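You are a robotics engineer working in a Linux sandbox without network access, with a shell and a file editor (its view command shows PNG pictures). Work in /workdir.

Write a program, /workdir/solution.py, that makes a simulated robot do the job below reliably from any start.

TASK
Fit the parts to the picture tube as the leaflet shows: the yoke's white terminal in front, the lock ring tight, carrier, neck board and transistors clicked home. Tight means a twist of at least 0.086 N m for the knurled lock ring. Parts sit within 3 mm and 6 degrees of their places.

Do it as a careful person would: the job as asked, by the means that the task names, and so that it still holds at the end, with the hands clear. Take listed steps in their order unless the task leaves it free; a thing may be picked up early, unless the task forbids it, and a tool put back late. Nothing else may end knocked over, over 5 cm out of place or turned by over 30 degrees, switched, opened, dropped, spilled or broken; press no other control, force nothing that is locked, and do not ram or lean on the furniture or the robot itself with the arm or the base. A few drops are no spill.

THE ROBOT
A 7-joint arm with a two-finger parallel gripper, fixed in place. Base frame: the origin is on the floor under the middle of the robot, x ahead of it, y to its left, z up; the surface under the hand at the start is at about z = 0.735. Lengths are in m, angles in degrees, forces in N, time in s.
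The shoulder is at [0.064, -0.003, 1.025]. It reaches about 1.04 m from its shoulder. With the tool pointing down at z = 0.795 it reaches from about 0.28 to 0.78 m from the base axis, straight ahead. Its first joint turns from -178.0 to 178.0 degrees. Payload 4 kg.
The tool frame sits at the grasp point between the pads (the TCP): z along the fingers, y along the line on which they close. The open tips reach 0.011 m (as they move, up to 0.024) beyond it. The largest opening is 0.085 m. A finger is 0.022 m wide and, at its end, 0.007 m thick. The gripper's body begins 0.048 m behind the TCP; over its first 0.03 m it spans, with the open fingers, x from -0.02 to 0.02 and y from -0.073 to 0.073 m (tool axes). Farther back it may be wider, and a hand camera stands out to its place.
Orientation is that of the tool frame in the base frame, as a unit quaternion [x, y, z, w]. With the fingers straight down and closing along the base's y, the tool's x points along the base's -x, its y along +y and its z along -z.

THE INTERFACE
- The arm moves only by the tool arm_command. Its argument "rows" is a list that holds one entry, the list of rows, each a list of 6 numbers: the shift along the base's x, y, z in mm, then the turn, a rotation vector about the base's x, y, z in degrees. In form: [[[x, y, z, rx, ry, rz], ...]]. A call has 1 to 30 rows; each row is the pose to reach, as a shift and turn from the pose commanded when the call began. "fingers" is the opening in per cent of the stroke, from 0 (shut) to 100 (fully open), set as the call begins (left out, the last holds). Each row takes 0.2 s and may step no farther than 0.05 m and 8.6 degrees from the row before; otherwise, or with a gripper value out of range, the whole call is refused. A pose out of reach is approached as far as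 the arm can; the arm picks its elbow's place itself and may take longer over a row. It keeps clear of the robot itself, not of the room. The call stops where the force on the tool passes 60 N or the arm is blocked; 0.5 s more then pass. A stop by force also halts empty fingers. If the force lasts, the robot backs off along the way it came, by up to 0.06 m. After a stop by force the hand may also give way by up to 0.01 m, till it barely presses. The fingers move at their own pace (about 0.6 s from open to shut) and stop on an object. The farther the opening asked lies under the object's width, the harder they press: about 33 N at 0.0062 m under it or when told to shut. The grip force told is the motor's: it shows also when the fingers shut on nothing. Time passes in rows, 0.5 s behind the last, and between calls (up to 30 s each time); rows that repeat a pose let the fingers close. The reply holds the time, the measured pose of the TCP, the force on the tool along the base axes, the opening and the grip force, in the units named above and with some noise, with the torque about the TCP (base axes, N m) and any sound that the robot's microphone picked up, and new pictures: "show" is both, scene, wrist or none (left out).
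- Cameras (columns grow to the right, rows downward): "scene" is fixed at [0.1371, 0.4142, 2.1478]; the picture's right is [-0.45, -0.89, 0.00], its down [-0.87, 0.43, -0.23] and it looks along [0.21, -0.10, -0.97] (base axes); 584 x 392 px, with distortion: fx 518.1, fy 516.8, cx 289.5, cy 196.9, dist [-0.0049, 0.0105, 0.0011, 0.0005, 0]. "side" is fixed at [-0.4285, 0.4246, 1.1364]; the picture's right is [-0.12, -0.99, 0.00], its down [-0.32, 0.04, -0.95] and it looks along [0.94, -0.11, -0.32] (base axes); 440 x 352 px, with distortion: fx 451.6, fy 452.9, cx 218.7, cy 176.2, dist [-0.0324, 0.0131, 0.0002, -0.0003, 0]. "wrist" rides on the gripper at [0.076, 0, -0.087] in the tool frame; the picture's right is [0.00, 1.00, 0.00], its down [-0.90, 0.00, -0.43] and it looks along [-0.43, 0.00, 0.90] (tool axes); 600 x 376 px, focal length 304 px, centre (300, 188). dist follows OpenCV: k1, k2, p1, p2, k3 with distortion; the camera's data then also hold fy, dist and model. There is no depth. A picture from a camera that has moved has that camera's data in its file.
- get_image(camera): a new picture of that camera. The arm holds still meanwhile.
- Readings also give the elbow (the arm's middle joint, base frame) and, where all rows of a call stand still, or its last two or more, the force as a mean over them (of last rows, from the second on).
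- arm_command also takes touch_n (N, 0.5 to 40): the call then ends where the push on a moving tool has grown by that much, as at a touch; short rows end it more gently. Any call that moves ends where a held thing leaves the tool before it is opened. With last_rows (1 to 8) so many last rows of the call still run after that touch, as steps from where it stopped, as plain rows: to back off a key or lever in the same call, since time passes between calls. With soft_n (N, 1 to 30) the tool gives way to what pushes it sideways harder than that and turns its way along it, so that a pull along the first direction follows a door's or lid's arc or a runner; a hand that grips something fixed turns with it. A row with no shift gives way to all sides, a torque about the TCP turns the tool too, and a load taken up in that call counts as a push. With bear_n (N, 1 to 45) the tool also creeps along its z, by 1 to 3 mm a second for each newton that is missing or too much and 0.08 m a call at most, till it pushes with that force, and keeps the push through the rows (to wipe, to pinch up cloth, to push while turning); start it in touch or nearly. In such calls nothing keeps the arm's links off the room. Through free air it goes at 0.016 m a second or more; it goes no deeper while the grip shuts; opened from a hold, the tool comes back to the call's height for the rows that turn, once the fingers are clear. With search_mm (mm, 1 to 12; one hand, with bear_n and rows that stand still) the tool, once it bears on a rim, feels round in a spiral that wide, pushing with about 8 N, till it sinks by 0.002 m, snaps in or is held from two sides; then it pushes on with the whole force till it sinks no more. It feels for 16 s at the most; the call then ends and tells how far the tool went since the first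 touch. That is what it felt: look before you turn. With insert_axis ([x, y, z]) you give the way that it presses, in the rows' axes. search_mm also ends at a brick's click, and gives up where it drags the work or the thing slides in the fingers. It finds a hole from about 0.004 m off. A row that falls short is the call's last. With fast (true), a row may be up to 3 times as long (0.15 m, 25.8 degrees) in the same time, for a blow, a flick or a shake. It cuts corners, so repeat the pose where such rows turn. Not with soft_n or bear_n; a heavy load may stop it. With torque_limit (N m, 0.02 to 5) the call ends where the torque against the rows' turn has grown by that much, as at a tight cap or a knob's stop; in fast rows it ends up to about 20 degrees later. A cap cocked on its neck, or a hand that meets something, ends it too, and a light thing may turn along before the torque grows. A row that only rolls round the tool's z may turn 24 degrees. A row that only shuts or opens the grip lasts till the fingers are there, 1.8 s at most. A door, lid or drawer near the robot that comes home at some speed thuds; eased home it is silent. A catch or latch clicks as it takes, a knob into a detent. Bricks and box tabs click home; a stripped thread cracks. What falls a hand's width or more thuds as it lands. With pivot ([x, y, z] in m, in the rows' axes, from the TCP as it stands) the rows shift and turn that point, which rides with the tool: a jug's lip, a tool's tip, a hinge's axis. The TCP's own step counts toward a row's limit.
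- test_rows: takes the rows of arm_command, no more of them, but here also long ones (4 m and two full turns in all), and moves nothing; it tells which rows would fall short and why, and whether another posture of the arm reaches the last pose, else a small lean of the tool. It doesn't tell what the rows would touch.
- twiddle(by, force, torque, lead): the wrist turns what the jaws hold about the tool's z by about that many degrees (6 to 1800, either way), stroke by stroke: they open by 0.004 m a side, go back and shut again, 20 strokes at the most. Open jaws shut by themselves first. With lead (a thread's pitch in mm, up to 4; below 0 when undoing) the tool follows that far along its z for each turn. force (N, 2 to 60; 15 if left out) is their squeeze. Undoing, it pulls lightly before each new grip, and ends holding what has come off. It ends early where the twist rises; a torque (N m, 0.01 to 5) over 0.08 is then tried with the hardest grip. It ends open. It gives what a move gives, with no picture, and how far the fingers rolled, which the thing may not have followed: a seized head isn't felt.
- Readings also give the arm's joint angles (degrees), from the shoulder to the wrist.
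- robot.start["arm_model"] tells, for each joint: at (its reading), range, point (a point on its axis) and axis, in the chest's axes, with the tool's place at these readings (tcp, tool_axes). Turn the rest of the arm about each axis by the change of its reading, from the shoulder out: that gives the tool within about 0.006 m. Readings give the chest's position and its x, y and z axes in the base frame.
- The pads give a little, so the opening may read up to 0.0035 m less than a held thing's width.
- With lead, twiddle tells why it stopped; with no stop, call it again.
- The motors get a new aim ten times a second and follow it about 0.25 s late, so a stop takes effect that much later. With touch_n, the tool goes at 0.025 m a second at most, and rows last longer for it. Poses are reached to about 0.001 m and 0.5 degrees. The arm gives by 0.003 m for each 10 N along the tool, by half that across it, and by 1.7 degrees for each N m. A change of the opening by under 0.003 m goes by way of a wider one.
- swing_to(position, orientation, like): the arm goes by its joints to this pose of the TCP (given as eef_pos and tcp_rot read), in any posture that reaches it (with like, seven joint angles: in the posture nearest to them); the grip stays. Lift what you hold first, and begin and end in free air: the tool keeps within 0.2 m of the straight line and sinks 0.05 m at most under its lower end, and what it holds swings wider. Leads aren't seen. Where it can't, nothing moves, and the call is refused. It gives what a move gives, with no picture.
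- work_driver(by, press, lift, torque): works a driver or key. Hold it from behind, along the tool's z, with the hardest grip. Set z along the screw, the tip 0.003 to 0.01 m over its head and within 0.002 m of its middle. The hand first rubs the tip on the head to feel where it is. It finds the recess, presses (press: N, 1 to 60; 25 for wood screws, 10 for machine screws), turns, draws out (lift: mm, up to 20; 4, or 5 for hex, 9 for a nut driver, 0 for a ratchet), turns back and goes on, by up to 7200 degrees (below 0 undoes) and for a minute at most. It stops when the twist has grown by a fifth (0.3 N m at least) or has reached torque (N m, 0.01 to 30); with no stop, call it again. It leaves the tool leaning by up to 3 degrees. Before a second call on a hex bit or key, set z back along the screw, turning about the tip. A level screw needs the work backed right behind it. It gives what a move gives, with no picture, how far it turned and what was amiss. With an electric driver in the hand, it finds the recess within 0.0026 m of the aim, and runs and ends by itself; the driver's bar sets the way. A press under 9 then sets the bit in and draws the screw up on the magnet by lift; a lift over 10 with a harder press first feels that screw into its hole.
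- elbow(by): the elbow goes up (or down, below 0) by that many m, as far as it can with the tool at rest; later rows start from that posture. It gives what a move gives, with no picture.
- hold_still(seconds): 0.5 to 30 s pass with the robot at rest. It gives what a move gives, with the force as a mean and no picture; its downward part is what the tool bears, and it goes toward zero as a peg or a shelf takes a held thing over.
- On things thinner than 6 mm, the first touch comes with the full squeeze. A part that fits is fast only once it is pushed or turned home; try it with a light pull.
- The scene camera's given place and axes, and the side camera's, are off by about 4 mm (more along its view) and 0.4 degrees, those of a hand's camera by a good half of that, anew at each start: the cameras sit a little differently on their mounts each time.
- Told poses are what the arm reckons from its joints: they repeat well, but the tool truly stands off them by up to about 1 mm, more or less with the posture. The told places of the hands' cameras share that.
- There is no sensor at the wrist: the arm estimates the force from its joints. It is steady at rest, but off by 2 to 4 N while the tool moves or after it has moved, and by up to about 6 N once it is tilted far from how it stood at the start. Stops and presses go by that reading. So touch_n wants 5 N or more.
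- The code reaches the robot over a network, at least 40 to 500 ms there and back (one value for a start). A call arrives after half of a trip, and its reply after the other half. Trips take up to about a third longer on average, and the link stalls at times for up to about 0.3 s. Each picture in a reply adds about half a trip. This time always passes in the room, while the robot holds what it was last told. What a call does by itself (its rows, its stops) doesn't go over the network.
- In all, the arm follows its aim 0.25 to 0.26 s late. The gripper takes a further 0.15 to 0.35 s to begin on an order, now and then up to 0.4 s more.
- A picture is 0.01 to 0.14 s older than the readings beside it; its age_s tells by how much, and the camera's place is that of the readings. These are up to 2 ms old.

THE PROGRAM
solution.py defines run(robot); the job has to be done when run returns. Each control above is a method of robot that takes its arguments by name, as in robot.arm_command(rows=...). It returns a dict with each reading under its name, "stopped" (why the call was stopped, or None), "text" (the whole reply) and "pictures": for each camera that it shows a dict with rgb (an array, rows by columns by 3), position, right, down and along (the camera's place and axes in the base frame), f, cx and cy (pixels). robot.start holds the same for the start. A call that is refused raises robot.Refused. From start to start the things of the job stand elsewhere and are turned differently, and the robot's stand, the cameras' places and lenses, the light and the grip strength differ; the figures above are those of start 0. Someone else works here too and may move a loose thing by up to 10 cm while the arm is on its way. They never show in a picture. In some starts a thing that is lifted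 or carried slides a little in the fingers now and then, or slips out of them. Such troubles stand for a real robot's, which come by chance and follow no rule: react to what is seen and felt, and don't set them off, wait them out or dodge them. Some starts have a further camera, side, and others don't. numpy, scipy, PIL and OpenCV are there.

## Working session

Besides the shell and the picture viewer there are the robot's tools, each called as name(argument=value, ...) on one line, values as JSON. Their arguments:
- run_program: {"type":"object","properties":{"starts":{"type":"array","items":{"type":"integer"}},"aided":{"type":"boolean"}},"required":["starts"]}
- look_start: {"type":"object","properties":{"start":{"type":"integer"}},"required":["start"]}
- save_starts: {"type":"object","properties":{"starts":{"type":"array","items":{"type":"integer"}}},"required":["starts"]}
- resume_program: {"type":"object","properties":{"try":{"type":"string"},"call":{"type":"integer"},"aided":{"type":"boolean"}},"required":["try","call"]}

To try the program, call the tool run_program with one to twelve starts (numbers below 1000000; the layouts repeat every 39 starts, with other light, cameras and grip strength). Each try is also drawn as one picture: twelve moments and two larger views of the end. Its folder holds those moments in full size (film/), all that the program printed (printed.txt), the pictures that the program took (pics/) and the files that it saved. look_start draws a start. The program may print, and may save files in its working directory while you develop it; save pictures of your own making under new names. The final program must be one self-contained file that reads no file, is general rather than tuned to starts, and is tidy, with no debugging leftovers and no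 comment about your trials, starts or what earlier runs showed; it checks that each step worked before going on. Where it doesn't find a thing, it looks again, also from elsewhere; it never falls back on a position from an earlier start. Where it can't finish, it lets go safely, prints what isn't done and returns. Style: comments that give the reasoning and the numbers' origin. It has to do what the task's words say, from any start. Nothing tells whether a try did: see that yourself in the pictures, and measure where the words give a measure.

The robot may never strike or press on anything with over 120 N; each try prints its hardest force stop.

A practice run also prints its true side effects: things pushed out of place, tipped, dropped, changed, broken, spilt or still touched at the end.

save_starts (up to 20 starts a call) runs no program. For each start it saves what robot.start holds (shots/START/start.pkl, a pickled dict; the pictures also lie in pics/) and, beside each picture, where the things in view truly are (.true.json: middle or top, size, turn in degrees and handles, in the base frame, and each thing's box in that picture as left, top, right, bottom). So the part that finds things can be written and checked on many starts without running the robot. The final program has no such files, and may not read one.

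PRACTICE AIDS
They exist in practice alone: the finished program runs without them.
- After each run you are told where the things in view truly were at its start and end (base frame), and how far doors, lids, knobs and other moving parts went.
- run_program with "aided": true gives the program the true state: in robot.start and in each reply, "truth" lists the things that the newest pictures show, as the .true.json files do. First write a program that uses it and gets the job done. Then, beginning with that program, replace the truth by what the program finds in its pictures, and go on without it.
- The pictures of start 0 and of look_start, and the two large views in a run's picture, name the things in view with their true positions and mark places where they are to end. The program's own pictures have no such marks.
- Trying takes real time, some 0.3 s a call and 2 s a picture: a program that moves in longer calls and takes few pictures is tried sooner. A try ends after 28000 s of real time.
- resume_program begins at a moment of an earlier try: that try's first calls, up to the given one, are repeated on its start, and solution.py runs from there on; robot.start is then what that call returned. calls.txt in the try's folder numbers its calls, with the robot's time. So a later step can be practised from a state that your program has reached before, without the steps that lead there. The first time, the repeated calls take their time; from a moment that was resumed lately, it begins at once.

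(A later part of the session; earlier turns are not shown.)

```bash
cd /workdir; cat src/30_vision.py
```

```text
# ------------------------------------------------------------------------------------------ vision

LIKELY = 0.22  # the least merit taken for a part; one in plain view gets 0.5 to 0.85, a blurred one less
FAINT = 4.0  # the slope, in levels a pixel, at which an edge stands out from the grain of a picture

# Hue as log(red / green) and log(blue / green) with grey at 0, then the range of log brightness.  All are
# taken relative to the mat in the same camera, which cancels the light's and the camera's cast.
COLOURS = {"mat": (-0.14, 0.15, -1.2, 0.3), "cradle": (-0.25, -0.15, -1.8, -0.2), "glass": (0, 0, -1.6, 0),
           "black": (0.04, -0.02, -3, -0.7), "white": (0, 0, -0.9, 1), "cream": (0.02, -0.07, -1.4, 1),
           "metal": (0, 0, -1.5, 1), "copper": (0.43, -0.33, -2, -0.6), "board": (0.3, -0.47, -1.6, 0),
           "orange": (0.45, -0.6, -1.8, 0.1), "red": (0.95, -0.04, -2.2, 0.1), "green": (-0.66, -0.52, -2.4, 0.1),
           "blue": (-0.26, 0.65, -2.2, 0.1), "plug": (0.04, 0, -2.2, -0.3)}


def fingertip(opening):
    """How far the fingertips reach beyond the TCP; the linkage draws them back as it opens."""
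    return np.interp(opening, [0, 12, 28, 42, 52, 66, 85], [24.1, 24.3, 23.9, 22.6, 20.6, 17.7, 11.3])


def lookup(image, pixels):
    """The image's values at any array of pixels, interpolated; 0 outside."""
    flat = np.asarray(pixels, np.float32).reshape(-1, 2)
    padded = np.resize(flat, (len(flat) // 512 + 1, 512, 2))
    values = cv2.remap(image, padded, None, cv2.INTER_LINEAR).reshape(-1, *image.shape[2:])
    return values[:len(flat)].reshape(*np.shape(pixels)[:-1], *image.shape[2:])


class Lens:
    """What is learnt about the wrist camera: how it sits off its told place, and its colour cast."""

    def __init__(self):
        self.offset = np.eye(4)
        self.mat_colour = np.array([105.0, 120, 135])


class View:
    """One picture of the wrist camera."""

    def __init__(self, picture, tool, opening, lens):
        self.rgb, self.focal = picture["rgb"], picture["f"]
        self.centre = np.array([picture["cx"], picture["cy"]]) - 0.5  # pixel middles lie at half numbers
        axes = np.stack([picture["right"], picture["down"], picture["along"]], 1)
        self.told = pose(np.array(picture["position"]) * 1000, Rotation.from_matrix(axes).as_rotvec(degrees=True))
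        self.tool, self.opening, self.lens = tool, opening, lens
        self.maps = {}

    @property
    def camera(self):
        return self.told @ self.lens.offset

    def pixels(self, points):
        camera = self.camera
        local = (points - camera[:3, 3]) @ camera[:3, :3]
        return local[..., :2] / np.maximum(local[..., 2:], 1) * self.focal + self.centre

    def on_level(self, pixels, height):
        """Where the rays through these pixels meet a level plane."""
        camera = self.camera
        rays = np.insert((pixels - self.centre) / self.focal, 2, 1, axis=-1) @ camera[:3, :3].T
        return camera[:3, 3] + rays * (height - camera[2, 3]) / np.minimum(rays[..., 2:], -1e-3)

    def eye(self, place):
        return moved(inv(place), self.camera[:3, 3])

    @cached_property
    def smooth(self):
        # The root evens out the contrast of edges in light and in shade.
        return cv2.GaussianBlur(16 * np.sqrt(self.rgb.astype(np.float32) + 4), (0, 0), 0.7)

    @cached_property
    def tones(self):
        """Each pixel's hue and brightness, in the measure of COLOURS."""
        logs = np.log((cv2.GaussianBlur(self.rgb, (0, 0), 0.7) + 10.0) / (self.lens.mat_colour + 10))
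        return np.dstack([logs[..., ::2] - logs[..., 1:2] + COLOURS["mat"][:2], logs.mean(2)])

    @cached_property
    def fingers(self):
        """A mask of the fingers, their links and the picture's margin."""
        mask = np.ones(self.rgb.shape[:2], np.uint8)
        mask[3:-3, 3:-3] = 0
        half, tip = self.opening / 2, fingertip(self.opening)
        for side in (1, -1):
            pad = grid([-11.5, 11.5], [half - 1, half + 8], [tip + 1, tip - 38])
            links = np.concatenate([grid([-14, 14], [half - 1, half + 20], [tip - 36]), grid([-20, 20], [8, 73], [-48])])
            back = grid([-11.5, 11.5], [half + 8, half + 15], [tip - 22, tip - 38])
            for corners in (np.concatenate([pad, back]), links):
                pixels = self.pixels(moved(self.tool, corners * [1, side, 1]))
                cv2.fillConvexPoly(mask, cv2.convexHull(np.round(pixels).astype(np.int32)), 1)
        return 1 - mask.astype(np.float32)

    @cached_property
    def slopes(self):
        """At each pixel the cosine and sine of twice the slope's direction, faded where there is no clear edge."""
        dx, dy = (cv2.Sobel(self.smooth, -1, *order) / 8 for order in ((1, 0), (0, 1)))
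        xx, yy, xy = (cv2.GaussianBlur((a * b).sum(2), (0, 0), 0.6) for a, b in ((dx, dx), (dy, dy), (dx, dy)))
        return np.dstack([xx - yy, 2 * xy]) / (xx + yy + FAINT ** 2)[..., None]

    def grain(self, pixels, normals, blur):
        """From 1 where a clear edge runs across the normal to -1 where one runs along it."""
        if blur not in self.maps:
            self.maps[blur] = cv2.GaussianBlur(self.slopes, (0, 0), blur + 0.01)
        x, y = normals.T
        return (lookup(self.maps[blur], pixels) * np.stack([x * x - y * y, 2 * x * y], 1)).sum(-1)

    def likeness(self, colour):
        """A map of how well each pixel suits a colour (0 to 1); shade and gloss change its strength, not its hue."""
        if colour not in self.maps:
            *hue, darkest, brightest = COLOURS[colour]
            hue, chroma, light = np.array(hue), self.tones[..., :2], self.tones[..., 2]
            strength = np.clip(chroma @ hue / (hue @ hue + 1e-6), 0.6, 1.5)
            leeway = 0.15 if colour == "metal" else 0.1 + 0.1 * norm(hue)  # metal mirrors the mat or the wood
            off = norm(chroma - strength[..., None] * hue, axis=2) / leeway
            beyond = np.maximum(np.maximum(darkest - light, light - brightest), 0) / 0.2
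            suits = np.exp(-(off ** 2 + beyond ** 2) / 2).astype(np.float32)
            if colour != "mat":  # the mat is half way to blue and to grey: what suits it better counts less
                suits *= np.minimum(suits / (self.likeness("mat") + 1e-3), 1) ** 2
            self.maps[colour] = suits
        return self.maps[colour]

    def shows(self, points, others=()):
        """Which points are in the picture and hidden neither by the hand nor by other (shape, place) pairs."""
        pixels = self.pixels(points)
        inside = ((pixels > 3) & (pixels < np.array(self.rgb.shape[1::-1]) - 4)).all(-1)
        local = moved(inv(self.tool), points)
        # The camera looks in between the pads, so they never hide what lies between them.
        between = (np.abs(local[:, 1]) < self.opening / 2 + 0.5) & (local[:, 2] > -15) & (local[:, 0] > -35)
        seen = inside & (between | (lookup(self.fingers, pixels) > 0.5))
        for shape, place in others:
            eye = self.eye(place)
            rays = moved(inv(place), points) - eye
            seen &= shape.cast(eye, unit(rays))[0] > norm(rays, axis=1) - 0.3
        return seen

    def outline(self, shape, place, others=()):
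        """The shape's visible edge points (in its own frame), their weights and the edges' normals in the picture."""
        points, directions, weights = shape.outline(self.eye(place))
        seen = self.shows(moved(place, points), others)
        points, directions = points[seen], directions[seen]
        run = self.pixels(moved(place, points + directions)) - self.pixels(moved(place, points - directions))
        # Points crowd where an edge is seen end-on or several line up.  So each is weighed by the length that it
        # stands for, and a patch of the picture as wide as their spacing holds a weight of 1.5 at most.
        scale = self.focal / norm(self.eye(place) - shape.middle)
        weights = weights[seen] * np.minimum(norm(run, axis=1) / (2 * scale), 1)
        patch = np.unique(np.round(self.pixels(moved(place, points)) / (scale * shape.spacing)) @ [1, 1e4], return_inverse=True)[1]
        return points, weights / np.maximum(np.bincount(patch, weights)[patch] / 1.5, 1), unit(run)[:, ::-1] * [1, -1]

    def nearest_edges(self, pixels, normals, reach):
        """How far along each normal the nearest clear edge lies, and how clear it is (0 to 1)."""
        offsets = steps(reach + 1, 0.5)
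        line = pixels[:, None] + offsets[:, None] * normals[:, None]
        along = normals[:, None, ::-1] * [1, -1]
        profile = sum(lookup(self.smooth, line + k * along) for k in (-1, 0, 1)) / 3
        slope, offsets = norm(profile[:, 2:] - profile[:, :-2], axis=2), offsets[2:-2]
        before, here, after = slope[:, :-2], slope[:, 1:-1], slope[:, 2:]
        clear = here ** 2 / (here ** 2 + FAINT ** 2) * ((here >= before) & (here > after))
        best = np.arange(len(pixels)), (clear * here ** 0.25 * np.exp(-(offsets / reach) ** 2)).argmax(1)
        top = 0.25 * (before - after)[best] / np.minimum((before - 2 * here + after)[best], -1e-6)
        return offsets[best[1]] + np.clip(top, -0.25, 0.25), clear[best]


def solve(misses, spread, start):
    """Robust least squares: misses(x) gives (pixel misses, weights, scale); x is drawn to 0 within its spread."""
    x = start.copy()
    nudges = np.eye(len(x)) * 0.01
    for _ in range(3):
        miss, weight, scale = misses(x)
        slopes = np.stack([(misses(x + nudge)[0] - miss) / 0.01 for nudge in nudges], 1)
        # Neighbouring edge points err together, so each counts as if it were good to about 1 px.
        weighted = slopes.T * (weight / (1 + (miss / scale) ** 2) ** 2)
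        x -= np.linalg.solve(weighted @ slopes + np.diag(spread ** -2.0), weighted @ miss + x / spread ** 2)
    return x


def fit(views, shape, start, spread, others=(), reaches=(3, 2, 1.5, 1.5), loose_lens=False):
    """The place near start at which the shape's edges fall on the views' edges.

    spread tells how far it may shift (x, y, z) and turn (x, y, z) in its own frame.  With loose_lens the
    camera's offset is fitted too, within 4 mm and 0.5 degrees: twice what its told place is off by.
    """
    lens, first = views[0].lens, views[0].lens.offset
    spread = np.array([*spread, *([4, 4, 4, 0.5, 0.5, 0.5] if loose_lens else [])], float)
    pivot, x = pose(shape.middle), np.zeros(len(spread))

    def place_at(x):
        if loose_lens:
            lens.offset = first @ pose(x[6:9], x[9:])
        return start @ pivot @ pose(x[:3], x[3:6]) @ inv(pivot)

    for reach in reaches:
        place, matches, weights = place_at(x), [], []
        for view in views:
            points, weight, normals = view.outline(shape, place, others)
            pixels = view.pixels(moved(place, points))
            off, clear = view.nearest_edges(pixels, normals, reach)
            matches.append((view, points, pixels + off[:, None] * normals, normals))
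            weights.append(weight * clear)

        def misses(x):
            place = place_at(x)
            miss = [((view.pixels(moved(place, points)) - target) * normals).sum(1)
                    for view, points, target, normals in matches]
            return np.concatenate(miss), np.concatenate(weights), 0.6 * reach

        x = solve(misses, spread, x)
    return place_at(x)


def support(views, shape, place, others=()):
    """The weight of the shape's edge points that meet an edge in the views, and the weight of all that show."""
    met = shown = 0
    for view in views:
        points, weights, normals = view.outline(shape, place, others)
        pixels = view.pixels(moved(place, points))
        off, clear = view.nearest_edges(pixels, normals, 1.5)
        met += weights @ (np.exp(-(off / 0.9) ** 2) * np.sqrt(clear * np.maximum(view.grain(pixels, normals, 0), 0)))
        shown += weights.sum()
    return met, shown


def tint(view, shape, place, shifts, others=()):
    """How well the picture suits each of the shape's colours (0 to 1), for each shift of its place."""
    points, colours = shape.patches(view.eye(place))
    points = moved(place, points)
    seen = view.shows(points, others)
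    names, counts = np.unique(colours[seen], return_counts=True)
    shares = [lookup(view.likeness(name), view.pixels(points[seen & (colours == name)][:40] + shifts[:, None])).mean(1)
              for name in names]
    # Every colour has to be there, but one that covers little is blurred into its neighbours and counts less.
    return np.exp(np.average(np.log(np.add(shares, 0.01)), 0, counts ** 0.6)) if shares else np.zeros(len(shifts))


def merit(views, shape, place, others=()):
    """How sure it is (0 to 1) that the shape is at this place: it needs both its edges and its colours."""
    met, shown = support(views, shape, place, others)
    colour = np.mean([tint(view, shape, place, np.zeros((1, 3)), others)[0] for view in views])
    # The 10 keeps a sliver that shows beside a finger from passing for the whole part.
    return met / (shown + 10) * min(0.1 + 1.5 * colour, 1)


def scan(views, shape, seeds, shifts, step, others=()):
    """Tries every seed pose at every shift (a grid with this step); gives each seed's best place, best first."""
    def scores(view, seed):
        points, weights, normals = view.outline(shape, seed, others)
        if len(points) < 12:
            return np.zeros(len(shifts))
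        some = slice(None, None, len(points) // 200 + 1)
        blur = round(0.4 * step * view.focal / norm(view.eye(seed) - shape.middle))
        edges = view.grain(view.pixels(moved(seed, points[some]) + shifts[:, None]), normals[some], blur)
        return edges @ weights[some] / (weights[some].sum() + 10) + 0.3 * tint(view, shape, seed, shifts, others)

    totals = [(sum(scores(view, seed) for view in views), seed) for seed in seeds]
    return [pose(shifts[total.argmax()]) @ seed for total, seed in sorted(totals, key=lambda entry: -entry[0].max()) if total.any()]


def best_fit(views, shape, starts, spread, others=()):
    """Fits from each start; gives the best place and its merit."""
    places = [fit(views, shape, start, spread, others) for start in starts]
    return max(((place, merit(views, shape, place, others)) for place in places),
               key=lambda entry: entry[1], default=(None, 0))


def calibrate(views, tube):
    """Finds the camera's offset and gives the tube's place, from views of it between which the hand has turned.

    Each view alone has the tube displaced by that offset, which turns with the hand while the tube stays.
    """
    shifts = grid(steps(18, 1.5), steps(18, 1.5), [0])
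    seen = [fit([view], TUBE, scan([view], TUBE, [tube], shifts, 1.5)[0], [3, 3, 5, 0.01, 0.01, 1], (), (5, 4, 3, 2)) for view in views]
    terms = np.vstack([np.hstack([np.eye(3, 2), -view.told[:3, :3]]) for view in views])
    x, y, *offset = np.linalg.lstsq(terms, np.concatenate([place[:3, 3] for place in seen]), rcond=None)[0]
    views[0].lens.offset = pose(offset)
    start = pose((x, y, 0), (0, 0, yaw_of(tube)))
    return fit(views, TUBE, start, [3, 3, 0.01, 0.01, 0.01, 2], (), (4, 3, 2, 2, 1.5, 1.5), True)


def mark_of(view, shape, place, others):
    """The outline of what stands out from the shape's round body."""
    outline = view.outline(shape, place, others)
    return [values[shape.body.gap(outline[0]) > 0.3] for values in outline]


def best_turn(views, part, place, half, others):
    """Turns a marked part about its axis, by half at most, to where the views best bear out its mark.

    Gives that place, and its lead over any clearly different turn (a mark in plain view leads by 4 or more).
    """
    shape, sectors, fine = part.shape, steps(half, 12), np.arange(-6, 6)
    angles, evidence = sectors[:, None] + fine, np.zeros((len(sectors), len(fine)))
    turns = np.array([spin(angle)[:3, :3].T for angle in fine])
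    for view, (k, sector) in product(views, enumerate(sectors)):
        turned = place @ spin(sector)
        points, weights, normals = mark_of(view, shape, turned, others)
        faces = shape.patches(view.eye(turned))[0]
        faces = faces[(shape.body.gap(faces) > 0.3) & view.shows(moved(turned, faces), others)]
        if len(points):
            pixels = view.pixels(moved(turned, points @ turns))
            # An edge that a turn only slides along itself could as well be a rim of something else.
            telling = 0.3 + np.abs((unit(pixels[-1] - pixels[0]) * normals).sum(1))
            colour = lookup(view.likeness(shape.solids[-1].colour), view.pixels(moved(turned, faces @ turns))).mean(1) \
                if len(faces) else 1
            evidence[k] += view.grain(pixels, normals, 0.7) @ (weights * telling) * np.minimum(0.2 + 1.3 * colour, 1)
    evidence -= np.minimum(np.abs(angles) / 6, 2)  # where little shows, the turn that was expected wins
    best = angles.flat[evidence.argmax()]
    return place @ spin(best), evidence.max() - evidence[np.abs(wrap(angles - best, part.period)) > 12].max()


def sightings(view, part, colours, possible):
    """The possible spots of the part's size where edges in all of these colours come thickest, best first."""
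    shape, (rows, columns) = part.shape, view.fingers.shape
    spots = view.on_level(grid(range(rows), range(columns))[:, ::-1], part.level + shape.middle[2]).reshape(rows, columns, 3)
    edges = norm(view.slopes, axis=2) * view.fingers * possible(spots)
    size = 0.3 * shape.size * view.focal / (view.camera[2, 3] - part.level)
    shares = [cv2.GaussianBlur(view.likeness(colour) * edges, (0, 0), size) for colour in colours]
    density = np.prod(shares, 0) ** (1 / len(shares))
    peaks = (density == cv2.dilate(density, np.ones((int(4 * size),) * 2))) & (density > 0.005)
    return spots[peaks][np.argsort(-density[peaks])]


def attitudes(part, tilt):
    """The ways that the part can lie at this tilt, near enough for a search to take over; a list for each face down."""
    if tilt in (0, 180):
        return [[spin(yaw) @ pose(turn=(tilt, 0, 0)) for yaw in (range(0, part.period, 15) if part.angular else [0])]]
    return [[spin(way) @ pose(turn=(tilt, 0, 0)) @ spin(side) for way in range(0, 360, 15 if part.angular or tilt > 45 else 30)]
            for side in (range(0, part.period, 90) if part.angular else [0])]


def home_in(views, shape, places, others):
    """Rocks the places about each axis and slides them along the line of sight, by ever less, keeping the best."""
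    for angle in (12, 8, 5):
        seeds = []
        for place in places:
            middle = moved(place, shape.middle)
            changes = [pose(unit(middle - views[-1].camera[:3, 3]) * depth) for depth in (-angle / 2, 0, angle / 2)]
            changes += [pose(turn=angle * axis) for axis in (*np.eye(3), *-np.eye(3))]
            seeds += [pose(middle) @ change @ pose(-middle) @ place for change in changes]
        step = angle / 8
        places = scan(views, shape, seeds, grid(steps(3, 1), steps(3, 1), [0]) * step, step, others)[:3]
    return places


def brink(mat, spots):
    """How far outside the mat's edge the spots are."""
    return (np.abs(moved(inv(mat), spots)) - MAT_SHAPE.high)[..., :2].max(-1)


def as_laid_out(part, place):
    return tilt_of(place) < 1 and abs(place[2, 3] - part.level) < 2


def locate(views, part, guess, reach, tilts, others, mat):
    """Looks for a loose part within reach of a guess at its place; gives its place and the merit of that.

    The last view is searched and all are fitted.  One view leaves height and tilt unsure, so a place other
    than upright on the part's own level has to earn its keep: its merit is docked.
    """
    view, shape, step = views[-1], part.shape, max(1.5, reach / 10)
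    shifts, pixel = grid(steps(reach, step), steps(reach, step), [0]), view.pixels(moved(guess, shape.middle))
    near, astride = norm(view.eye(guess)) < FAR, brink(mat, guess[:3, 3]) > -reach - shape.size
    grounds = [BENCH] * int(astride) + [MAT] + [PEG_BOARD] * bool(part.holder)

    def starts(ways, levels, count):
        seeds = []
        for way, level in product(ways, levels):
            attitude = spin(yaw_of(guess)) @ way
            middle = moved(attitude, shape.middle)
            seeds.append(pose(view.on_level(pixel, level + middle[2] - shape.foot(attitude)) - middle) @ attitude)
        rough = scan(views, shape, seeds, shifts, step, others)[:count]
        return scan(views, shape, rough, shifts / 5, step / 5, others) if reach > 15 else rough

    def consider(places, spread, docked):
        place, score = best_fit(views, shape, places, spread, others)
        if score > LIKELY and part.marked:
            turned, _ = best_turn(views, part, place, part.period / 2, others)
            place, score = best_fit(views, shape, [turned], spread, others)
        sunk = grounds[0] - shape.foot(place) if score else 0  # one view can have it 4 too deep
        return place, score - docked - 0.03 * max(sunk - 4, 0)

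    def upright(level):
        return consider(starts(*attitudes(part, 0), [level], 2), part.spread(3, 0.3, 0.01, 5), 0.04 / len(views) * (level != part.level))

    options = [upright(part.level)]
    place, score = options[0]
    if score > 0.6 or not tilts:
        return place, score
    options += [upright(level) for level in grounds if part.stands and level != part.level]
    fallen = [starts(ways, grounds if near else [MAT], 3) for tilt in tilts for ways in attitudes(part, tilt)]
    for places in [[guess] + [place] * (place is not None), *fallen]:
        if near:
            places = places[:1] + home_in(views, shape, places, others)
        options.append(consider(places, part.spread(4, 5, 8, 8), 0.1 / len(views)))
    place, score = max(options, key=lambda option: option[1])
    if score > LIKELY and tilt_of(place) > 45:  # what has fallen over touches the ground, which is known better
        lift = min((level - shape.foot(place) for level in (*grounds, FOAM)), key=abs)
        place = raised(place, lift * (abs(lift) < 2.5))
    return place, score


def census(views, parts, tilts, others, mat, possible, least=LIKELY):
    """Gives a place for each part found in the views; tilts(part) and possible(spots) tell where to look."""
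    leads, finds = [], []
    for part, view in product({part.shape: part for part in parts}.values(), views):
        eyes = [(0, -99, 380)] + [(0, -99, -380)] * (180 in tilts(part))
        for colours in {frozenset(part.shape.patches(np.array(eye))[1]) for eye in eyes}:
            leads += [(rank, part, view, spot) for rank, spot in enumerate(sightings(view, part, colours, possible)[:7])]

    def share_out(enough):
        """Each part takes the best find of its shape that no better find has claimed the spot of."""
        places, spots = {}, []
        for score, shape, place in sorted(finds, key=lambda find: -find[0]):
            spot = moved(place, shape.middle)
            takers = [part for part in parts if part.shape is shape and part not in places]
            if takers and score > enough and all(norm((spot - other)[:2]) > 22 for other in spots):
                places[takers[0]] = place
                spots.append(spot)
        return places, spots

    # One ring-shaped part can pass for another up to a merit of 0.65, and more easily if it may be tilted.
    # So all that stand upright claim their spots first, and only the rest is looked for at a tilt.
    for tilted, enough in ((False, 0.7), (True, 0.42)):
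        for _, part, view, spot in sorted(leads, key=lambda lead: lead[0]):
            places, spots = share_out(enough)
            if all(norm((spot - other)[:2]) > 25 for other in spots) \
                    and any(twin.shape is part.shape and twin not in places for twin in parts):
                place, score = locate([view], part, pose(spot - part.shape.middle), 30, tilts(part) if tilted else [], others, mat)
                if score > least and (possible(middle := moved(place, [part.shape.middle])) & view.shows(middle)).all():
                    finds.append((score, part.shape, place))
    return share_out(least)[0]


def find_mat(picture):
    """The mat's rough place from the overhead camera, and how clearly it stands out.

    The mat is the one large oblong that is bluer than the wood round it.
    """
    cell = 5
    span = steps(1000, cell)
    axes = np.stack([picture["right"], picture["down"], picture["along"]])
    local = (grid(span + 400, span, [MAT]) - np.array(picture["position"]) * 1000) @ axes.T
    matrix = np.array([[picture["f"], 0, picture["cx"]], [0, picture.get("fy", picture["f"]), picture["cy"]], [0, 0, 1]])
    pixels = cv2.projectPoints(local, np.zeros(3), np.zeros(3), matrix, np.array(picture.get("dist", [0] * 5), float))[0]
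    rgb = lookup(picture["rgb"].astype(np.float32), pixels.reshape(len(span), len(span), 2)) + 20
    blue = np.clip(np.log(rgb[..., 2] / rgb[..., 0]), -0.25, 0.25)
    sizes = [np.round(2 * MAT_SHAPE.high[1::-1] / cell).astype(int) + 12 * k for k in (-1, 0, 1)]
    best = (-np.inf,)
    for yaw in range(-90, 90, 2):
        level = cv2.warpAffine(blue, cv2.getRotationMatrix2D((len(span) // 2,) * 2, -yaw, 1), blue.shape)
        sums = np.diff([cv2.boxFilter(level, -1, tuple(size), normalize=False) for size in sizes], axis=0)
        inside, outside = sums / np.diff(np.prod(sizes, 1))[:, None, None]  # two bands along the mat's edge
        i, j = np.unravel_index((inside - outside).argmax(), blue.shape)
        best = max(best, (inside[i, j] - outside[i, j], yaw, span[i], span[j]))
    contrast, yaw, x, y = best
    place = pose((400, 0, 0), (0, 0, yaw)) @ pose((x, y, 0))
    return place @ spin(180 * (place[:2, 3] @ place[:2, 1] < 0)), contrast


def find_leaflet(views, mat):
    """The middle of the leaflet's foot: the line behind the mat, 420 long, at which bare bench turns to white paper."""
    def contrast(foot, half):
        spots = moved(foot, grid(steps(half, 10), [-4, 4], [0]))
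        white = np.max([lookup(view.likeness("white"), view.pixels(spots)) for view in views], 0)
        return white[1::2].sum() - white[::2].sum()

    lines = (mat @ pose((0, across, BENCH), (0, 0, yaw)) for across, yaw in product(range(210, 300, 2), steps(12, 1)))
    line = max(lines, key=lambda foot: contrast(foot, 400))
    return max((line @ pose((along, 0, 0)) for along in steps(250, 10)), key=lambda foot: contrast(foot, 210))
```

```bash
cd /workdir; cat src/40_arm.py; sed -n 1,250p src/50_job.py
```

```text
# --------------------------------------------------------------------------------------------- arm

# From the arm's model: its first two axes meet here, the links are 420 and 314 long, and the wrist's
# middle lies 310 behind the TCP.  712 of the full 734 keeps the elbow bent.
SHOULDER, UPPER_ARM, FOREARM, HAND, STRETCH = np.array([60.0, 0, 1025]), 420, 314, 310, 712
DOWN = pose(turn=(180, 0, 0))  # fingers down, camera toward +x
LEAN_COST = 0.7  # what a degree of lean counts against a grip, in the measure of Grip.cost


class Setback(Exception):
    """A step did not work; the reason is the message."""


class OutOfReach(Setback):
    pass


def lean_of(tool):
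    return 180 - tilt_of(tool)


def bearing(place):
    return np.degrees(np.arctan2(place[1] - SHOULDER[1], place[0] - SHOULDER[0]))


def split(tool):
    """The tool's lean off the vertical (a rotation vector) and its roll: 0 with the camera on the far side."""
    axis = np.cross([0, 0, -1], tool[:3, 2])
    lean = unit(axis) * np.degrees(np.arctan2(norm(axis), -tool[2, 2]))
    return lean, wrap(yaw_of(pose(turn=-lean) @ tool) - bearing(tool[:3, 3]))


def join(place, lean, roll):
    return pose(place, lean) @ spin(roll + bearing(place)) @ DOWN


def to_wrist(tool):
    return tool[:3, 3] - HAND * tool[:3, 2] - SHOULDER


def strained(tool):
    """Whether the elbow would be too straight, or joint 6 within 7 degrees of its end at 117."""
    wrist = to_wrist(tool)
    length = max(norm(wrist), 200)
    if length > STRETCH:
        return True
    rise = np.arcsin(wrist[2] / length) - np.arccos((length ** 2 + FOREARM ** 2 - UPPER_ARM ** 2) / (2 * length * FOREARM))
    return np.array([*np.cos(rise) * unit(wrist[:2]), np.sin(rise)]) @ tool[:3, 2] < np.cos(np.radians(110))


def reachable(tool):
    """Whether the arm is at ease there: the wrist off the body and the bench, joint 7 off its end at 175."""
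    wrist = to_wrist(tool)
    return norm(wrist) > 260 and norm(wrist[:2]) > 150 and lean_of(tool) < 62 and abs(split(tool)[1]) < 150 and not strained(tool)


def within_reach(tool):
    """The same place, with the fingers pointing outward as far as it takes to reach it."""
    lean, tool = spin(bearing(tool[:3, 3])), tool.copy()
    outward = (lean @ pose(turn=(0, -0.5, 0)) @ inv(lean))[:3, :3]
    for _ in range(100):
        if not strained(tool):
            break
        tool[:3, :3] = outward @ tool[:3, :3]
    return tool


def hand_points(opening):
    """Points on the fingers, their links, the palm, the camera and the wrist, in the tool's frame."""
    half, tip = opening / 2, fingertip(opening)
    finger = np.concatenate([grid(steps(11, 5.5), [half, half + 7], tip - np.arange(0, 21, 5)),
                             grid(steps(11, 11), [half, half + 15], [tip - 28, tip - 38]),
                             grid(steps(20, 20), [half + 15, half + 30], [-35, -48, -78])])
    wrist = [moved(spin(angle), grid([48], [0], np.arange(-100, -300, -45))) for angle in range(0, 360, 30)]
    return np.concatenate([finger, finger * [1, -1, 1], grid(steps(20, 5), steps(20, 5), [-48]),
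                           grid([45, 68, 92], steps(46, 23), [-72, -112]), *wrist])


def hold(grip, lean, tips, aside):
    """The tool's pose in a part's frame.

    A lean about the closing axis points the fingers toward the camera's side.  Their lower corner is then at
    the height tips, and the part's axis crosses their end this far aside of its middle.  Fingers that are
    nearly square to that axis reach 4 past it instead.
    """
    sine = np.sin(np.radians(lean))
    return (grip.frame @ pose((0, 0, tips + 11 * abs(sine) - aside * sine), (0, 0, grip.heading)) @ pose(turn=(0, -lean, 0))
            @ DOWN @ pose((aside, 0, 4 * (abs(lean) > 60) - fingertip(grip.width))))


def ways_to_hold(part):
    """All grips, best first: their cost, how much of the part's side the pads cover, and hold's arguments."""
    ways, leans = [], [*steps(30, 5), *np.outer([37, 45, 52, 60, 75, 90], [1, -1]).flat]
    for grip, lean, (rank, tips), aside in product(part.grips, leans, enumerate(part.tips), steps(6, 3)):
        sine = np.sin(np.radians(lean))
        cover = part.shape.high[2] - (tips + 11 * abs(sine) - aside * sine)
        # Pads that cover under 3 tend to ride up over the part; 6 leaves room for the arm's and the camera's errors.
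        if cover > 1.7:
            cost = grip.cost + 6 * rank + 0.6 * abs(aside) + 5 * max(6 - cover, 0)
            ways.append((cost, cover, grip, lean, tips, aside))
    return sorted(ways, key=lambda way: way[0] + LEAN_COST * abs(way[3]))


def pinches(part, held, grip):
    """Whether a pad, taken 1.5 larger all round, would meet the part's mark before it meets its side."""
    if not part.marked or grip.cost >= ROUGH:
        return False
    x, y, z = moved(held, part.shape.mark).T
    return ((np.abs(x) < 12.5) & (np.abs(y) > grip.width / 2 + 0.1) & (z < fingertip(grip.width) + 1.5)).any()


def route(start, goals, step=40):
    """Poses from start through the goals.  The roll never passes 180, where the seventh joint ends."""
    poses = []
    for goal in goals:
        first, last = (np.array([*tool[:3, 3], *split(tool)[0], split(tool)[1]]) for tool in (start, goal))
        turn = abs(last[6] - first[6]) + norm(last[3:6] - first[3:6]) + abs(bearing(last) - bearing(first))
        for between in np.linspace(first, last, int(max(norm(last[:3] - first[:3]) / step, turn / 6)) + 2)[1:]:
            poses.append(within_reach(join(between[:3], between[3:6], between[6])))
        start = goal
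    return poses


class Arm:
    """The robot's controls in terms of poses."""

    def __init__(self, robot):
        self.robot, self.lens, self.clicks = robot, Lens(), 0
        self.note(robot.start, True)

    def note(self, reply, adrift):
        """Takes in a reply; adrift says that the commanded pose is now the measured one."""
        self.reply, self.opening = reply, reply["width"] * 1000
        self.tool = pose(np.array(reply["eef_pos"]) * 1000, Rotation.from_quat(reply["tcp_rot"]).as_rotvec(degrees=True))
        self.clicks += any(line.startswith("heard") and ("snap" in line or "click" in line)
                           for line in reply["text"].splitlines())
        if adrift:
            self.aim = self.tool.copy()

    @property
    def wound_up(self):
        """Whether joints 1 and 3 have wound up against each other, or joint 7 is near its end."""
        joints = np.abs(self.reply["joint angles"])
        return joints[2] > 50 or joints[6] > 155

    def call(self, control, **arguments):
        try:
            return control(**arguments)
        except self.robot.Refused as refusal:
            raise Setback(str(refusal)) from refusal

    def send(self, poses, look=False, **options):
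        """Runs through the poses; tells whether it got to the last."""
        while poses:
            # A call takes 30 rows, and a rotation vector is only unambiguous under 180 degrees.
            turns = [turn_of(tool @ inv(self.aim)) for tool in poses[:30]]
            count = next((k for k, turn in enumerate(turns) if k and norm(turn) > 160), len(turns))
            rows = [[*map(float, tool[:3, 3] - self.aim[:3, 3]), *map(float, turn)] for tool, turn in zip(poses, turns[:count])]
            last, poses = poses[count - 1], poses[count:]
            reply = self.call(self.robot.arm_command, rows=[rows], show="wrist" if look and not poses else "none", **options)
            short = bool(reply["stopped"]) or "out of reach" in reply["text"]
            self.aim = last
            self.note(reply, short)
            if short:
                return False
        return True

    def move(self, *goals, opening=None, step=40, **options):
        """A move through free air, with one more row at the end for the arm to come to rest."""
        if opening is not None:
            options["fingers"] = min(100.0, opening / 0.85)
        poses = route(self.aim, goals, step)
        if not self.send(poses + poses[-1:], **options):
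            raise Setback(self.reply["stopped"]) if self.reply["stopped"] else OutOfReach("a pose was out of reach")

    def settle(self, goal):
        """The joints stick by up to 1 mm; aiming past the goal by most of the miss brings that under 0.4."""
        for _ in range(3):
            miss = goal[:3, 3] - self.tool[:3, 3]
            if norm(miss[:2]) < 0.4:
                break
            self.send([pose(0.7 * miss) @ self.aim] * 2)

    def feel(self, shift, force, **options):
        """Goes slowly by a shift, and no farther than to a touch of this force; tells whether it touched."""
        count = int(np.clip(np.ceil(norm(shift) / 2), 1, 30))
        return not self.send([pose(np.array(shift) * (k + 1) / count) @ self.aim for k in range(count)], touch_n=force, **options)

    def set_fingers(self, opening, **options):
        self.send([self.aim] * 4, fingers=min(100.0, opening / 0.85), **options)

    def swing(self, tool):
        """Goes to a pose in the plain posture, elbow up and no joint wound up; failing that, straight there."""
        like = [float(angle) for angle in (bearing(tool[:3, 3]), 30, 0, 65, 0, 85, split(tool)[1])]
        try:
            self.note(self.robot.swing_to(position=list(tool[:3, 3] / 1000), like=like,
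                                          orientation=list(Rotation.from_matrix(tool[:3, :3]).as_quat())), True)
        except self.robot.Refused:
            self.move(tool)

    def twist(self, by, torque):
        """Turns what is between the fingers along a thread of pitch 2; gives how far, and whether it came tight."""
        self.note(self.call(self.robot.twiddle, by=by, force=15, torque=torque, lead=2 if by > 0 else -2), True)
        return abs(self.reply["fingers rolled"]), "twist" in (self.reply["stopped"] or "")

    def view(self):
        """The wrist picture that came with the last reply, or else a new one."""
        if "wrist" not in self.reply["pictures"]:
            self.send([self.aim], look=True)
        return View(self.reply["pictures"]["wrist"], self.tool, self.opening, self.lens)




# --------------------------------------------------------------------------------------------- job

HIGH = 1030  # at this height of the TCP a held part clears the finished tube (981) by 13 or more
SPARE = 12  # how much wider than a part the fingers open round it
FLAT = [3, 3, 0.01, 0.01, 0.01, 3]  # the spread of a thing that stands on a known level
# Spots in the tube's frame for the camera to look straight down on.  From 380 up it takes in 750 x 290
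# clear of the fingers, so the first three cover the mat; the others see round the tube and behind it.
MAT_SPOTS = (-270, -90), (260, -170), (300, -20)
TUBE_SPOTS = (130, 20), (0, -130), (-130, 20)

Plan = namedtuple("Plan", "cost tool width cover direct")


class Job:
    def __init__(self, robot):
        self.robot, self.arm, self.parts = robot, Arm(robot), leaflet()
        self.mat = self.tube = self.leaflet = None
        self.places = {}  # where each part was last seen, unless it is held or fitted
        self.homes = {}  # where the parts with a holder were laid out
        self.strays = set()  # parts that were dropped or moved, and may lie anyhow
        self.shunned = []  # poses of the tool at which a grip has failed
        self.fitted = []
        # The held part's pose in the tool's frame, now and when it was gripped, and the grip's width.
        self.held = self.gripped = self.width = None

    # ---- what is where

    def over(self, x, y, z, heading=90, lean=0):
        """A pose of the tool in the tube's frame."""
        return self.tube @ pose((x, y, z), (0, 0, heading)) @ pose(turn=(0, -lean, 0)) @ DOWN

    def seat(self, part):
        return self.tube @ pose(part.seat)

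    def rest(self, part):
        """Where the part is let go: its seat, or the start of its thread."""
        return raised(self.seat(part), part.thread)

    def tilts(self, part):
        """The tilts to look for a part at from afar.  As laid out it is at most propped up on the mat's edge."""
        return part.tilts if part in self.strays else [] if part.holder else part.tilts[:1]

    def note(self, part, place):
        """Notes where a loose part is, and with it where its holder is."""
        self.places[part] = place
        if part.holder and part not in self.strays and as_laid_out(part, place):
            self.homes[part] = place

    def scenery(self):
        """The tube and what is on it, as (shape, place) pairs."""
        return [(TUBE, self.tube)] + [(part.shape, self.seat(part)) for part in self.fitted]

    def obstacles(self, part):
        """What the hand must keep off while it handles this part, each with a margin for how well it is known."""
        return ([(TUBE, self.tube, 1.5), (FUNNEL, self.tube, 2), (LEAFLET, self.leaflet @ pose(turn=(-30, 0, 0)), 5),
                 (MAT_SHAPE, self.mat, 0.7), (TABLE, self.mat, 0.7)]
                + [(other.shape, self.seat(other), 0.7) for other in self.fitted]
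                + [(other.holder, home, 0.7) for other, home in self.homes.items()]
                + [(other.shape, place, 3.5) for other, place in self.places.items() if other is not part])

    def clear(self, tool, openings, part):
        """Whether the hand can come down to this pose at each of these openings."""
        points = moved(tool, np.concatenate([hand_points(opening) for opening in openings]))
        return all(shape.gap(moved(inv(place), points)).min() >= margin for shape, place, margin in self.obstacles(part))

    def entry(self, part):
        """The height under which the part's foot is round the neck or in its socket."""
        return part.seat[2] + 6 if part.seat[2] > NECK_TOP else NECK_TOP

    def threaded(self, part, place):
        """Whether the part is on its way down to its seat, or on it."""
        off = moved(inv(self.seat(part)), place[:3, 3])
        return norm(off[:2]) < 6 and off[2] > -6 and place[2, 3] < self.entry(part)

    # ---- looking

    def travel(self, goal, **options):
        """Goes straight to a pose close by; to any other up, across above everything, and down."""
        arm = self.arm
        far = norm((goal - arm.aim)[:2, 3]) > 25 or norm(turn_of(goal @ inv(arm.aim))) > 25
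        # Past a lean of 25 the camera or a finger hangs lower than a held part, by 1 mm a degree at most.
        height = HIGH + max(lean_of(arm.aim) - 25, lean_of(goal) - 25, 0)
        if not (far and arm.wound_up):
            with suppress(OutOfReach):
                return arm.move(*[at_least(tool, height) for tool in (arm.aim, goal) if far], goal, **options)
        # The arm's posture is in the way.  A swing gives it a fresh one, but may sink by 50 as it goes.
        with suppress(OutOfReach):
            arm.move(at_least(arm.aim, height + 50))
        arm.swing(within_reach(at_least(goal, height + 50)))
        arm.move(goal, **options)

    def overlook(self, spot, roll):
        """The lowest pose over a spot, 70 or more above it and fingers down, in which the hand has 20 to spare."""
        tools = (within_reach(join((*spot[:2], z), (0, 0, 0), roll)) for z in np.arange(spot[2] + 70, HIGH + 100, 20))
        return next(tool for tool in tools if tool[2, 3] > HIGH or self.clear(raised(tool, -20), [70, 85], None))

    def look_from(self, tool, **options):
        self.travel(tool, look=True, **options)
        return self.arm.view()

    def begin(self):
        """Finds mat and tube, calibrates the wrist camera on the tube and looks the parts over."""
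        arm, scene = self.arm, self.robot.start["pictures"]["scene"]
        arm.move(at_least(arm.aim, 1050), opening=85)
        asides = [40, -80]
        while not (views := self.find_tube(scene)):
            if not asides:
                raise Setback("the tube was not found")
            arm.move(spin(asides.pop(0)) @ arm.aim)  # the arm may have stood in the overhead camera's way
            scene = self.robot.get_image(camera="scene")["pictures"]["scene"]
        overhead = self.look_down(MAT_SPOTS)
        self.mat = fit(overhead, MAT_SHAPE, self.mat, [20, 20, 0.01, 0.01, 0.01, 2], self.scenery(), (25, 20, 12, 6, 3, 2))
        self.leaflet = find_leaflet(views + overhead, self.mat)
        self.take_stock(overhead)

    def find_tube(self, scene):
        """Goes over the mat that the overhead picture shows; gives the views of the tube if they all agree on it."""
        arm = self.arm
        self.mat, contrast = find_mat(scene)
        if contrast < 0.1:
            return None
        self.tube = self.mat @ pose((0, 55, 0))  # a first guess: the middle of the mat's far part
        arm.swing(within_reach(self.over(0, 0, 1070)))
        arm.lens = Lens()
        views = [arm.view()]
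        bare = moved(self.mat, grid(steps(120, 10), np.arange(-150, -60, 10), [MAT]))
        arm.lens.mat_colour = np.median(lookup(views[0].rgb, views[0].pixels(bare)), 0)
        if not self.spot_tube(views[0]):
            return None
        for tool in [self.over(0, 0, 1000, heading) for heading in (0, 90, 180)] + [self.over(0, -70, 1010)]:
            arm.move(tool, look=True)
            views.append(arm.view())
        self.tube = calibrate(views, self.tube)
        return views if merit(views, TUBE, self.tube) > 0.45 and norm(arm.lens.offset[:3, 3]) < 15 else None

    def spot_tube(self, view):
        """Looks for the tube within 120 and 30 degrees of where it is thought to be; tells whether it is there."""
        seeds, others = [self.tube @ spin(yaw) for yaw in steps(30, 3)], self.scenery()[1:]
        starts = scan([view], TUBE, seeds, grid(steps(120, 4), steps(120, 4), [0]), 4, others)
        # Height and tilt are left free to judge it by, as the camera may not be calibrated yet.
        place, score = best_fit([view], TUBE, starts[:3], [3, 3, 5, 1, 1, 3], others)
        if score > 0.3:
            self.tube = fit([view], TUBE, pose(moved(place, TUBE.middle) * [1, 1, 0], (0, 0, yaw_of(place))), FLAT, others)
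        return score > 0.3

    def track(self, view, others=()):
        """Keeps up with the tube, which stands loose.  Once the board is on, it is the nearer landmark."""
        board = next((part for part in self.fitted if part.shape is BOARD), None)
        shape, place = (BOARD, self.seat(board)) if board else (TUBE, self.tube)
        others = [thing for thing in [*self.scenery(), *others] if thing[0] is not shape]
        found, score = best_fit([view], shape, [place], FLAT, others)
        if score < LIKELY:
            for heading in (90, 0, 180):
                if self.spot_tube(self.look_from(self.over(0, -40, 1070, heading))):
                    raise Setback("the tube has been moved")
            raise Setback("the tube was not found")
        # One view, with a part in the way, can be 1.5 off.  The calibration is better, so it takes more to overrule it.
        shifted = norm((found - place)[:2, 3]) > 2 or abs(yaw_of(inv(place) @ found)) > 1.5
        if board or shifted and score > merit([view], shape, place, others) + 0.15:
            self.tube = found @ inv(place) @ self.tube

    def look_down(self, spots):
        """Views straight down on the spots.  The camera looks 25.5 degrees inward, which this lean undoes."""
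        tools = [within_reach(self.over(x, y - 31, HIGH, 90, 25.5)) for x, y in spots]
        return [self.look_from(tool, opening=85) for tool in tools if norm(to_wrist(tool)[:2]) > 100]

    def on_bench(self, spots):
        """Which spots are on the mat or near it, but off the tube and off the leaflet, whose drawings look like parts."""
        along, across, _ = np.moveaxis(moved(inv(self.mat), spots), -1, 0)
        beside, behind, _ = np.moveaxis(moved(inv(self.leaflet), spots), -1, 0)
        return (np.abs(along) < 600) & (across > -190) & ((behind < -12) | (behind < 150) & (np.abs(beside) > 220 + behind / 2)) \
            & (np.abs(moved(inv(self.tube), spots)[..., :2]) > TUBE.high[:2] + 5).any(-1)

    def take_stock(self, views):
        """Notes where the loose parts are."""
        self.places = {}
        for part, place in census(views, self.parts[len(self.fitted):], self.tilts, self.scenery(), self.mat, self.on_bench).items():
            self.note(part, place)

    def leads(self, part):
        """Places to try for a part: where it was, where it is in a new look round, then anything like it anywhere."""
        if part in self.places:
            yield self.places[part]
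        self.strays.add(part)
        views = self.look_down(MAT_SPOTS)
        self.take_stock(views)
        taken = [moved(place, other.shape.middle) for other, place in self.places.items()]
        if part in self.places:
            yield self.places[part]
        views += self.look_down(TUBE_SPOTS)

        def possible(spots):
            return self.on_bench(spots) & np.all([norm((spots - spot)[..., :2], axis=-1) > 25 for spot in taken], 0)

        for _ in range(4):
            for place in census(views, [part], self.tilts, self.scenery(), self.mat, possible, LIKELY / 2).values():
                taken.append(moved(place, part.shape.middle))
                yield place

    def another_view(self, views, spot):
        """Adds the view of a spot from the side that is farthest from all the views so far."""
        def novelty(roll):
            return min(abs(roll - split(view.tool)[1]) for view in views)

        views.append(self.look_from(self.overlook(spot, max((0, -80, 80), key=novelty)), opening=85))

    def find_mark(self, part, place, views):
        """The place with the part's turn put beyond doubt; gloss or the neck can hide a mark from one side."""
        while part.marked:
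            turned, lead = best_turn(views, part, place, part.period / 2, self.scenery())
            if lead > 2.5 or len(views) > 2:
                return turned
            self.another_view(views, place[:3, 3])
        return place

    def look_at(self, part, guess, views):
        """The part's place from close views, of which the last is new; None if the part is not there."""
        tilts, others = part.tilts, self.scenery()
        for reach in (10, 50):
            place, score = locate(views[-1:], part, guess, reach, tilts, others, self.mat)
            if score > LIKELY + 0.05 * (reach > 10):
                break
        else:
            return None
        if norm((moved(place, part.shape.middle) - moved(guess, part.shape.middle))[:2]) > 15:
            del views[:-1]  # it has been moved since
            self.strays.add(part)
        elif len(views) > 1:
            place = guess
        # Unless it stands as laid out, it takes two sides to tell its height and tilt.
        if len(views) == 1 and not as_laid_out(part, place):
            self.another_view(views, place[:3, 3])
        if len(views) > 1:
            place, score = locate(views, part, place, 6, tilts, others, self.mat)
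        return self.find_mark(part, place, views) if score > LIKELY else None

    def in_hand(self, view, part):
        """Measures how the part sits in the fingers; it may have slid along them, or turned or nodded between them."""
        shape, others, expected = part.shape, self.scenery(), view.tool @ self.held
        shifts = grid(steps(4, 0.5), steps(2, 0.5), [0]) @ view.tool[:3, :3].T
        starts = [expected, *scan([view], shape, [expected], shifts, 0.5, others)]
        place, score = best_fit([view], shape, starts, part.spread(1, 0.3, 1, 2), others)
        # Slides are reckoned from the grip, so that errors do not add up.
        pads = view.tool @ pose((0, 0, fingertip(self.width) - 4))
        origin = view.tool @ self.gripped @ spin(yaw_of(inv(self.gripped) @ self.held) * bool(part.marked))
        seeds = [pads @ pose(turn=(0, nod, 0)) @ inv(pads) @ origin @ spin(yaw)
                 for nod in steps(24, 6) for yaw in (steps(12, 6) if part.angular else [0])]
        shifts = grid(steps(6, 1), steps(2, 1), np.arange(-3, 9)) @ view.tool[:3, :3].T
```

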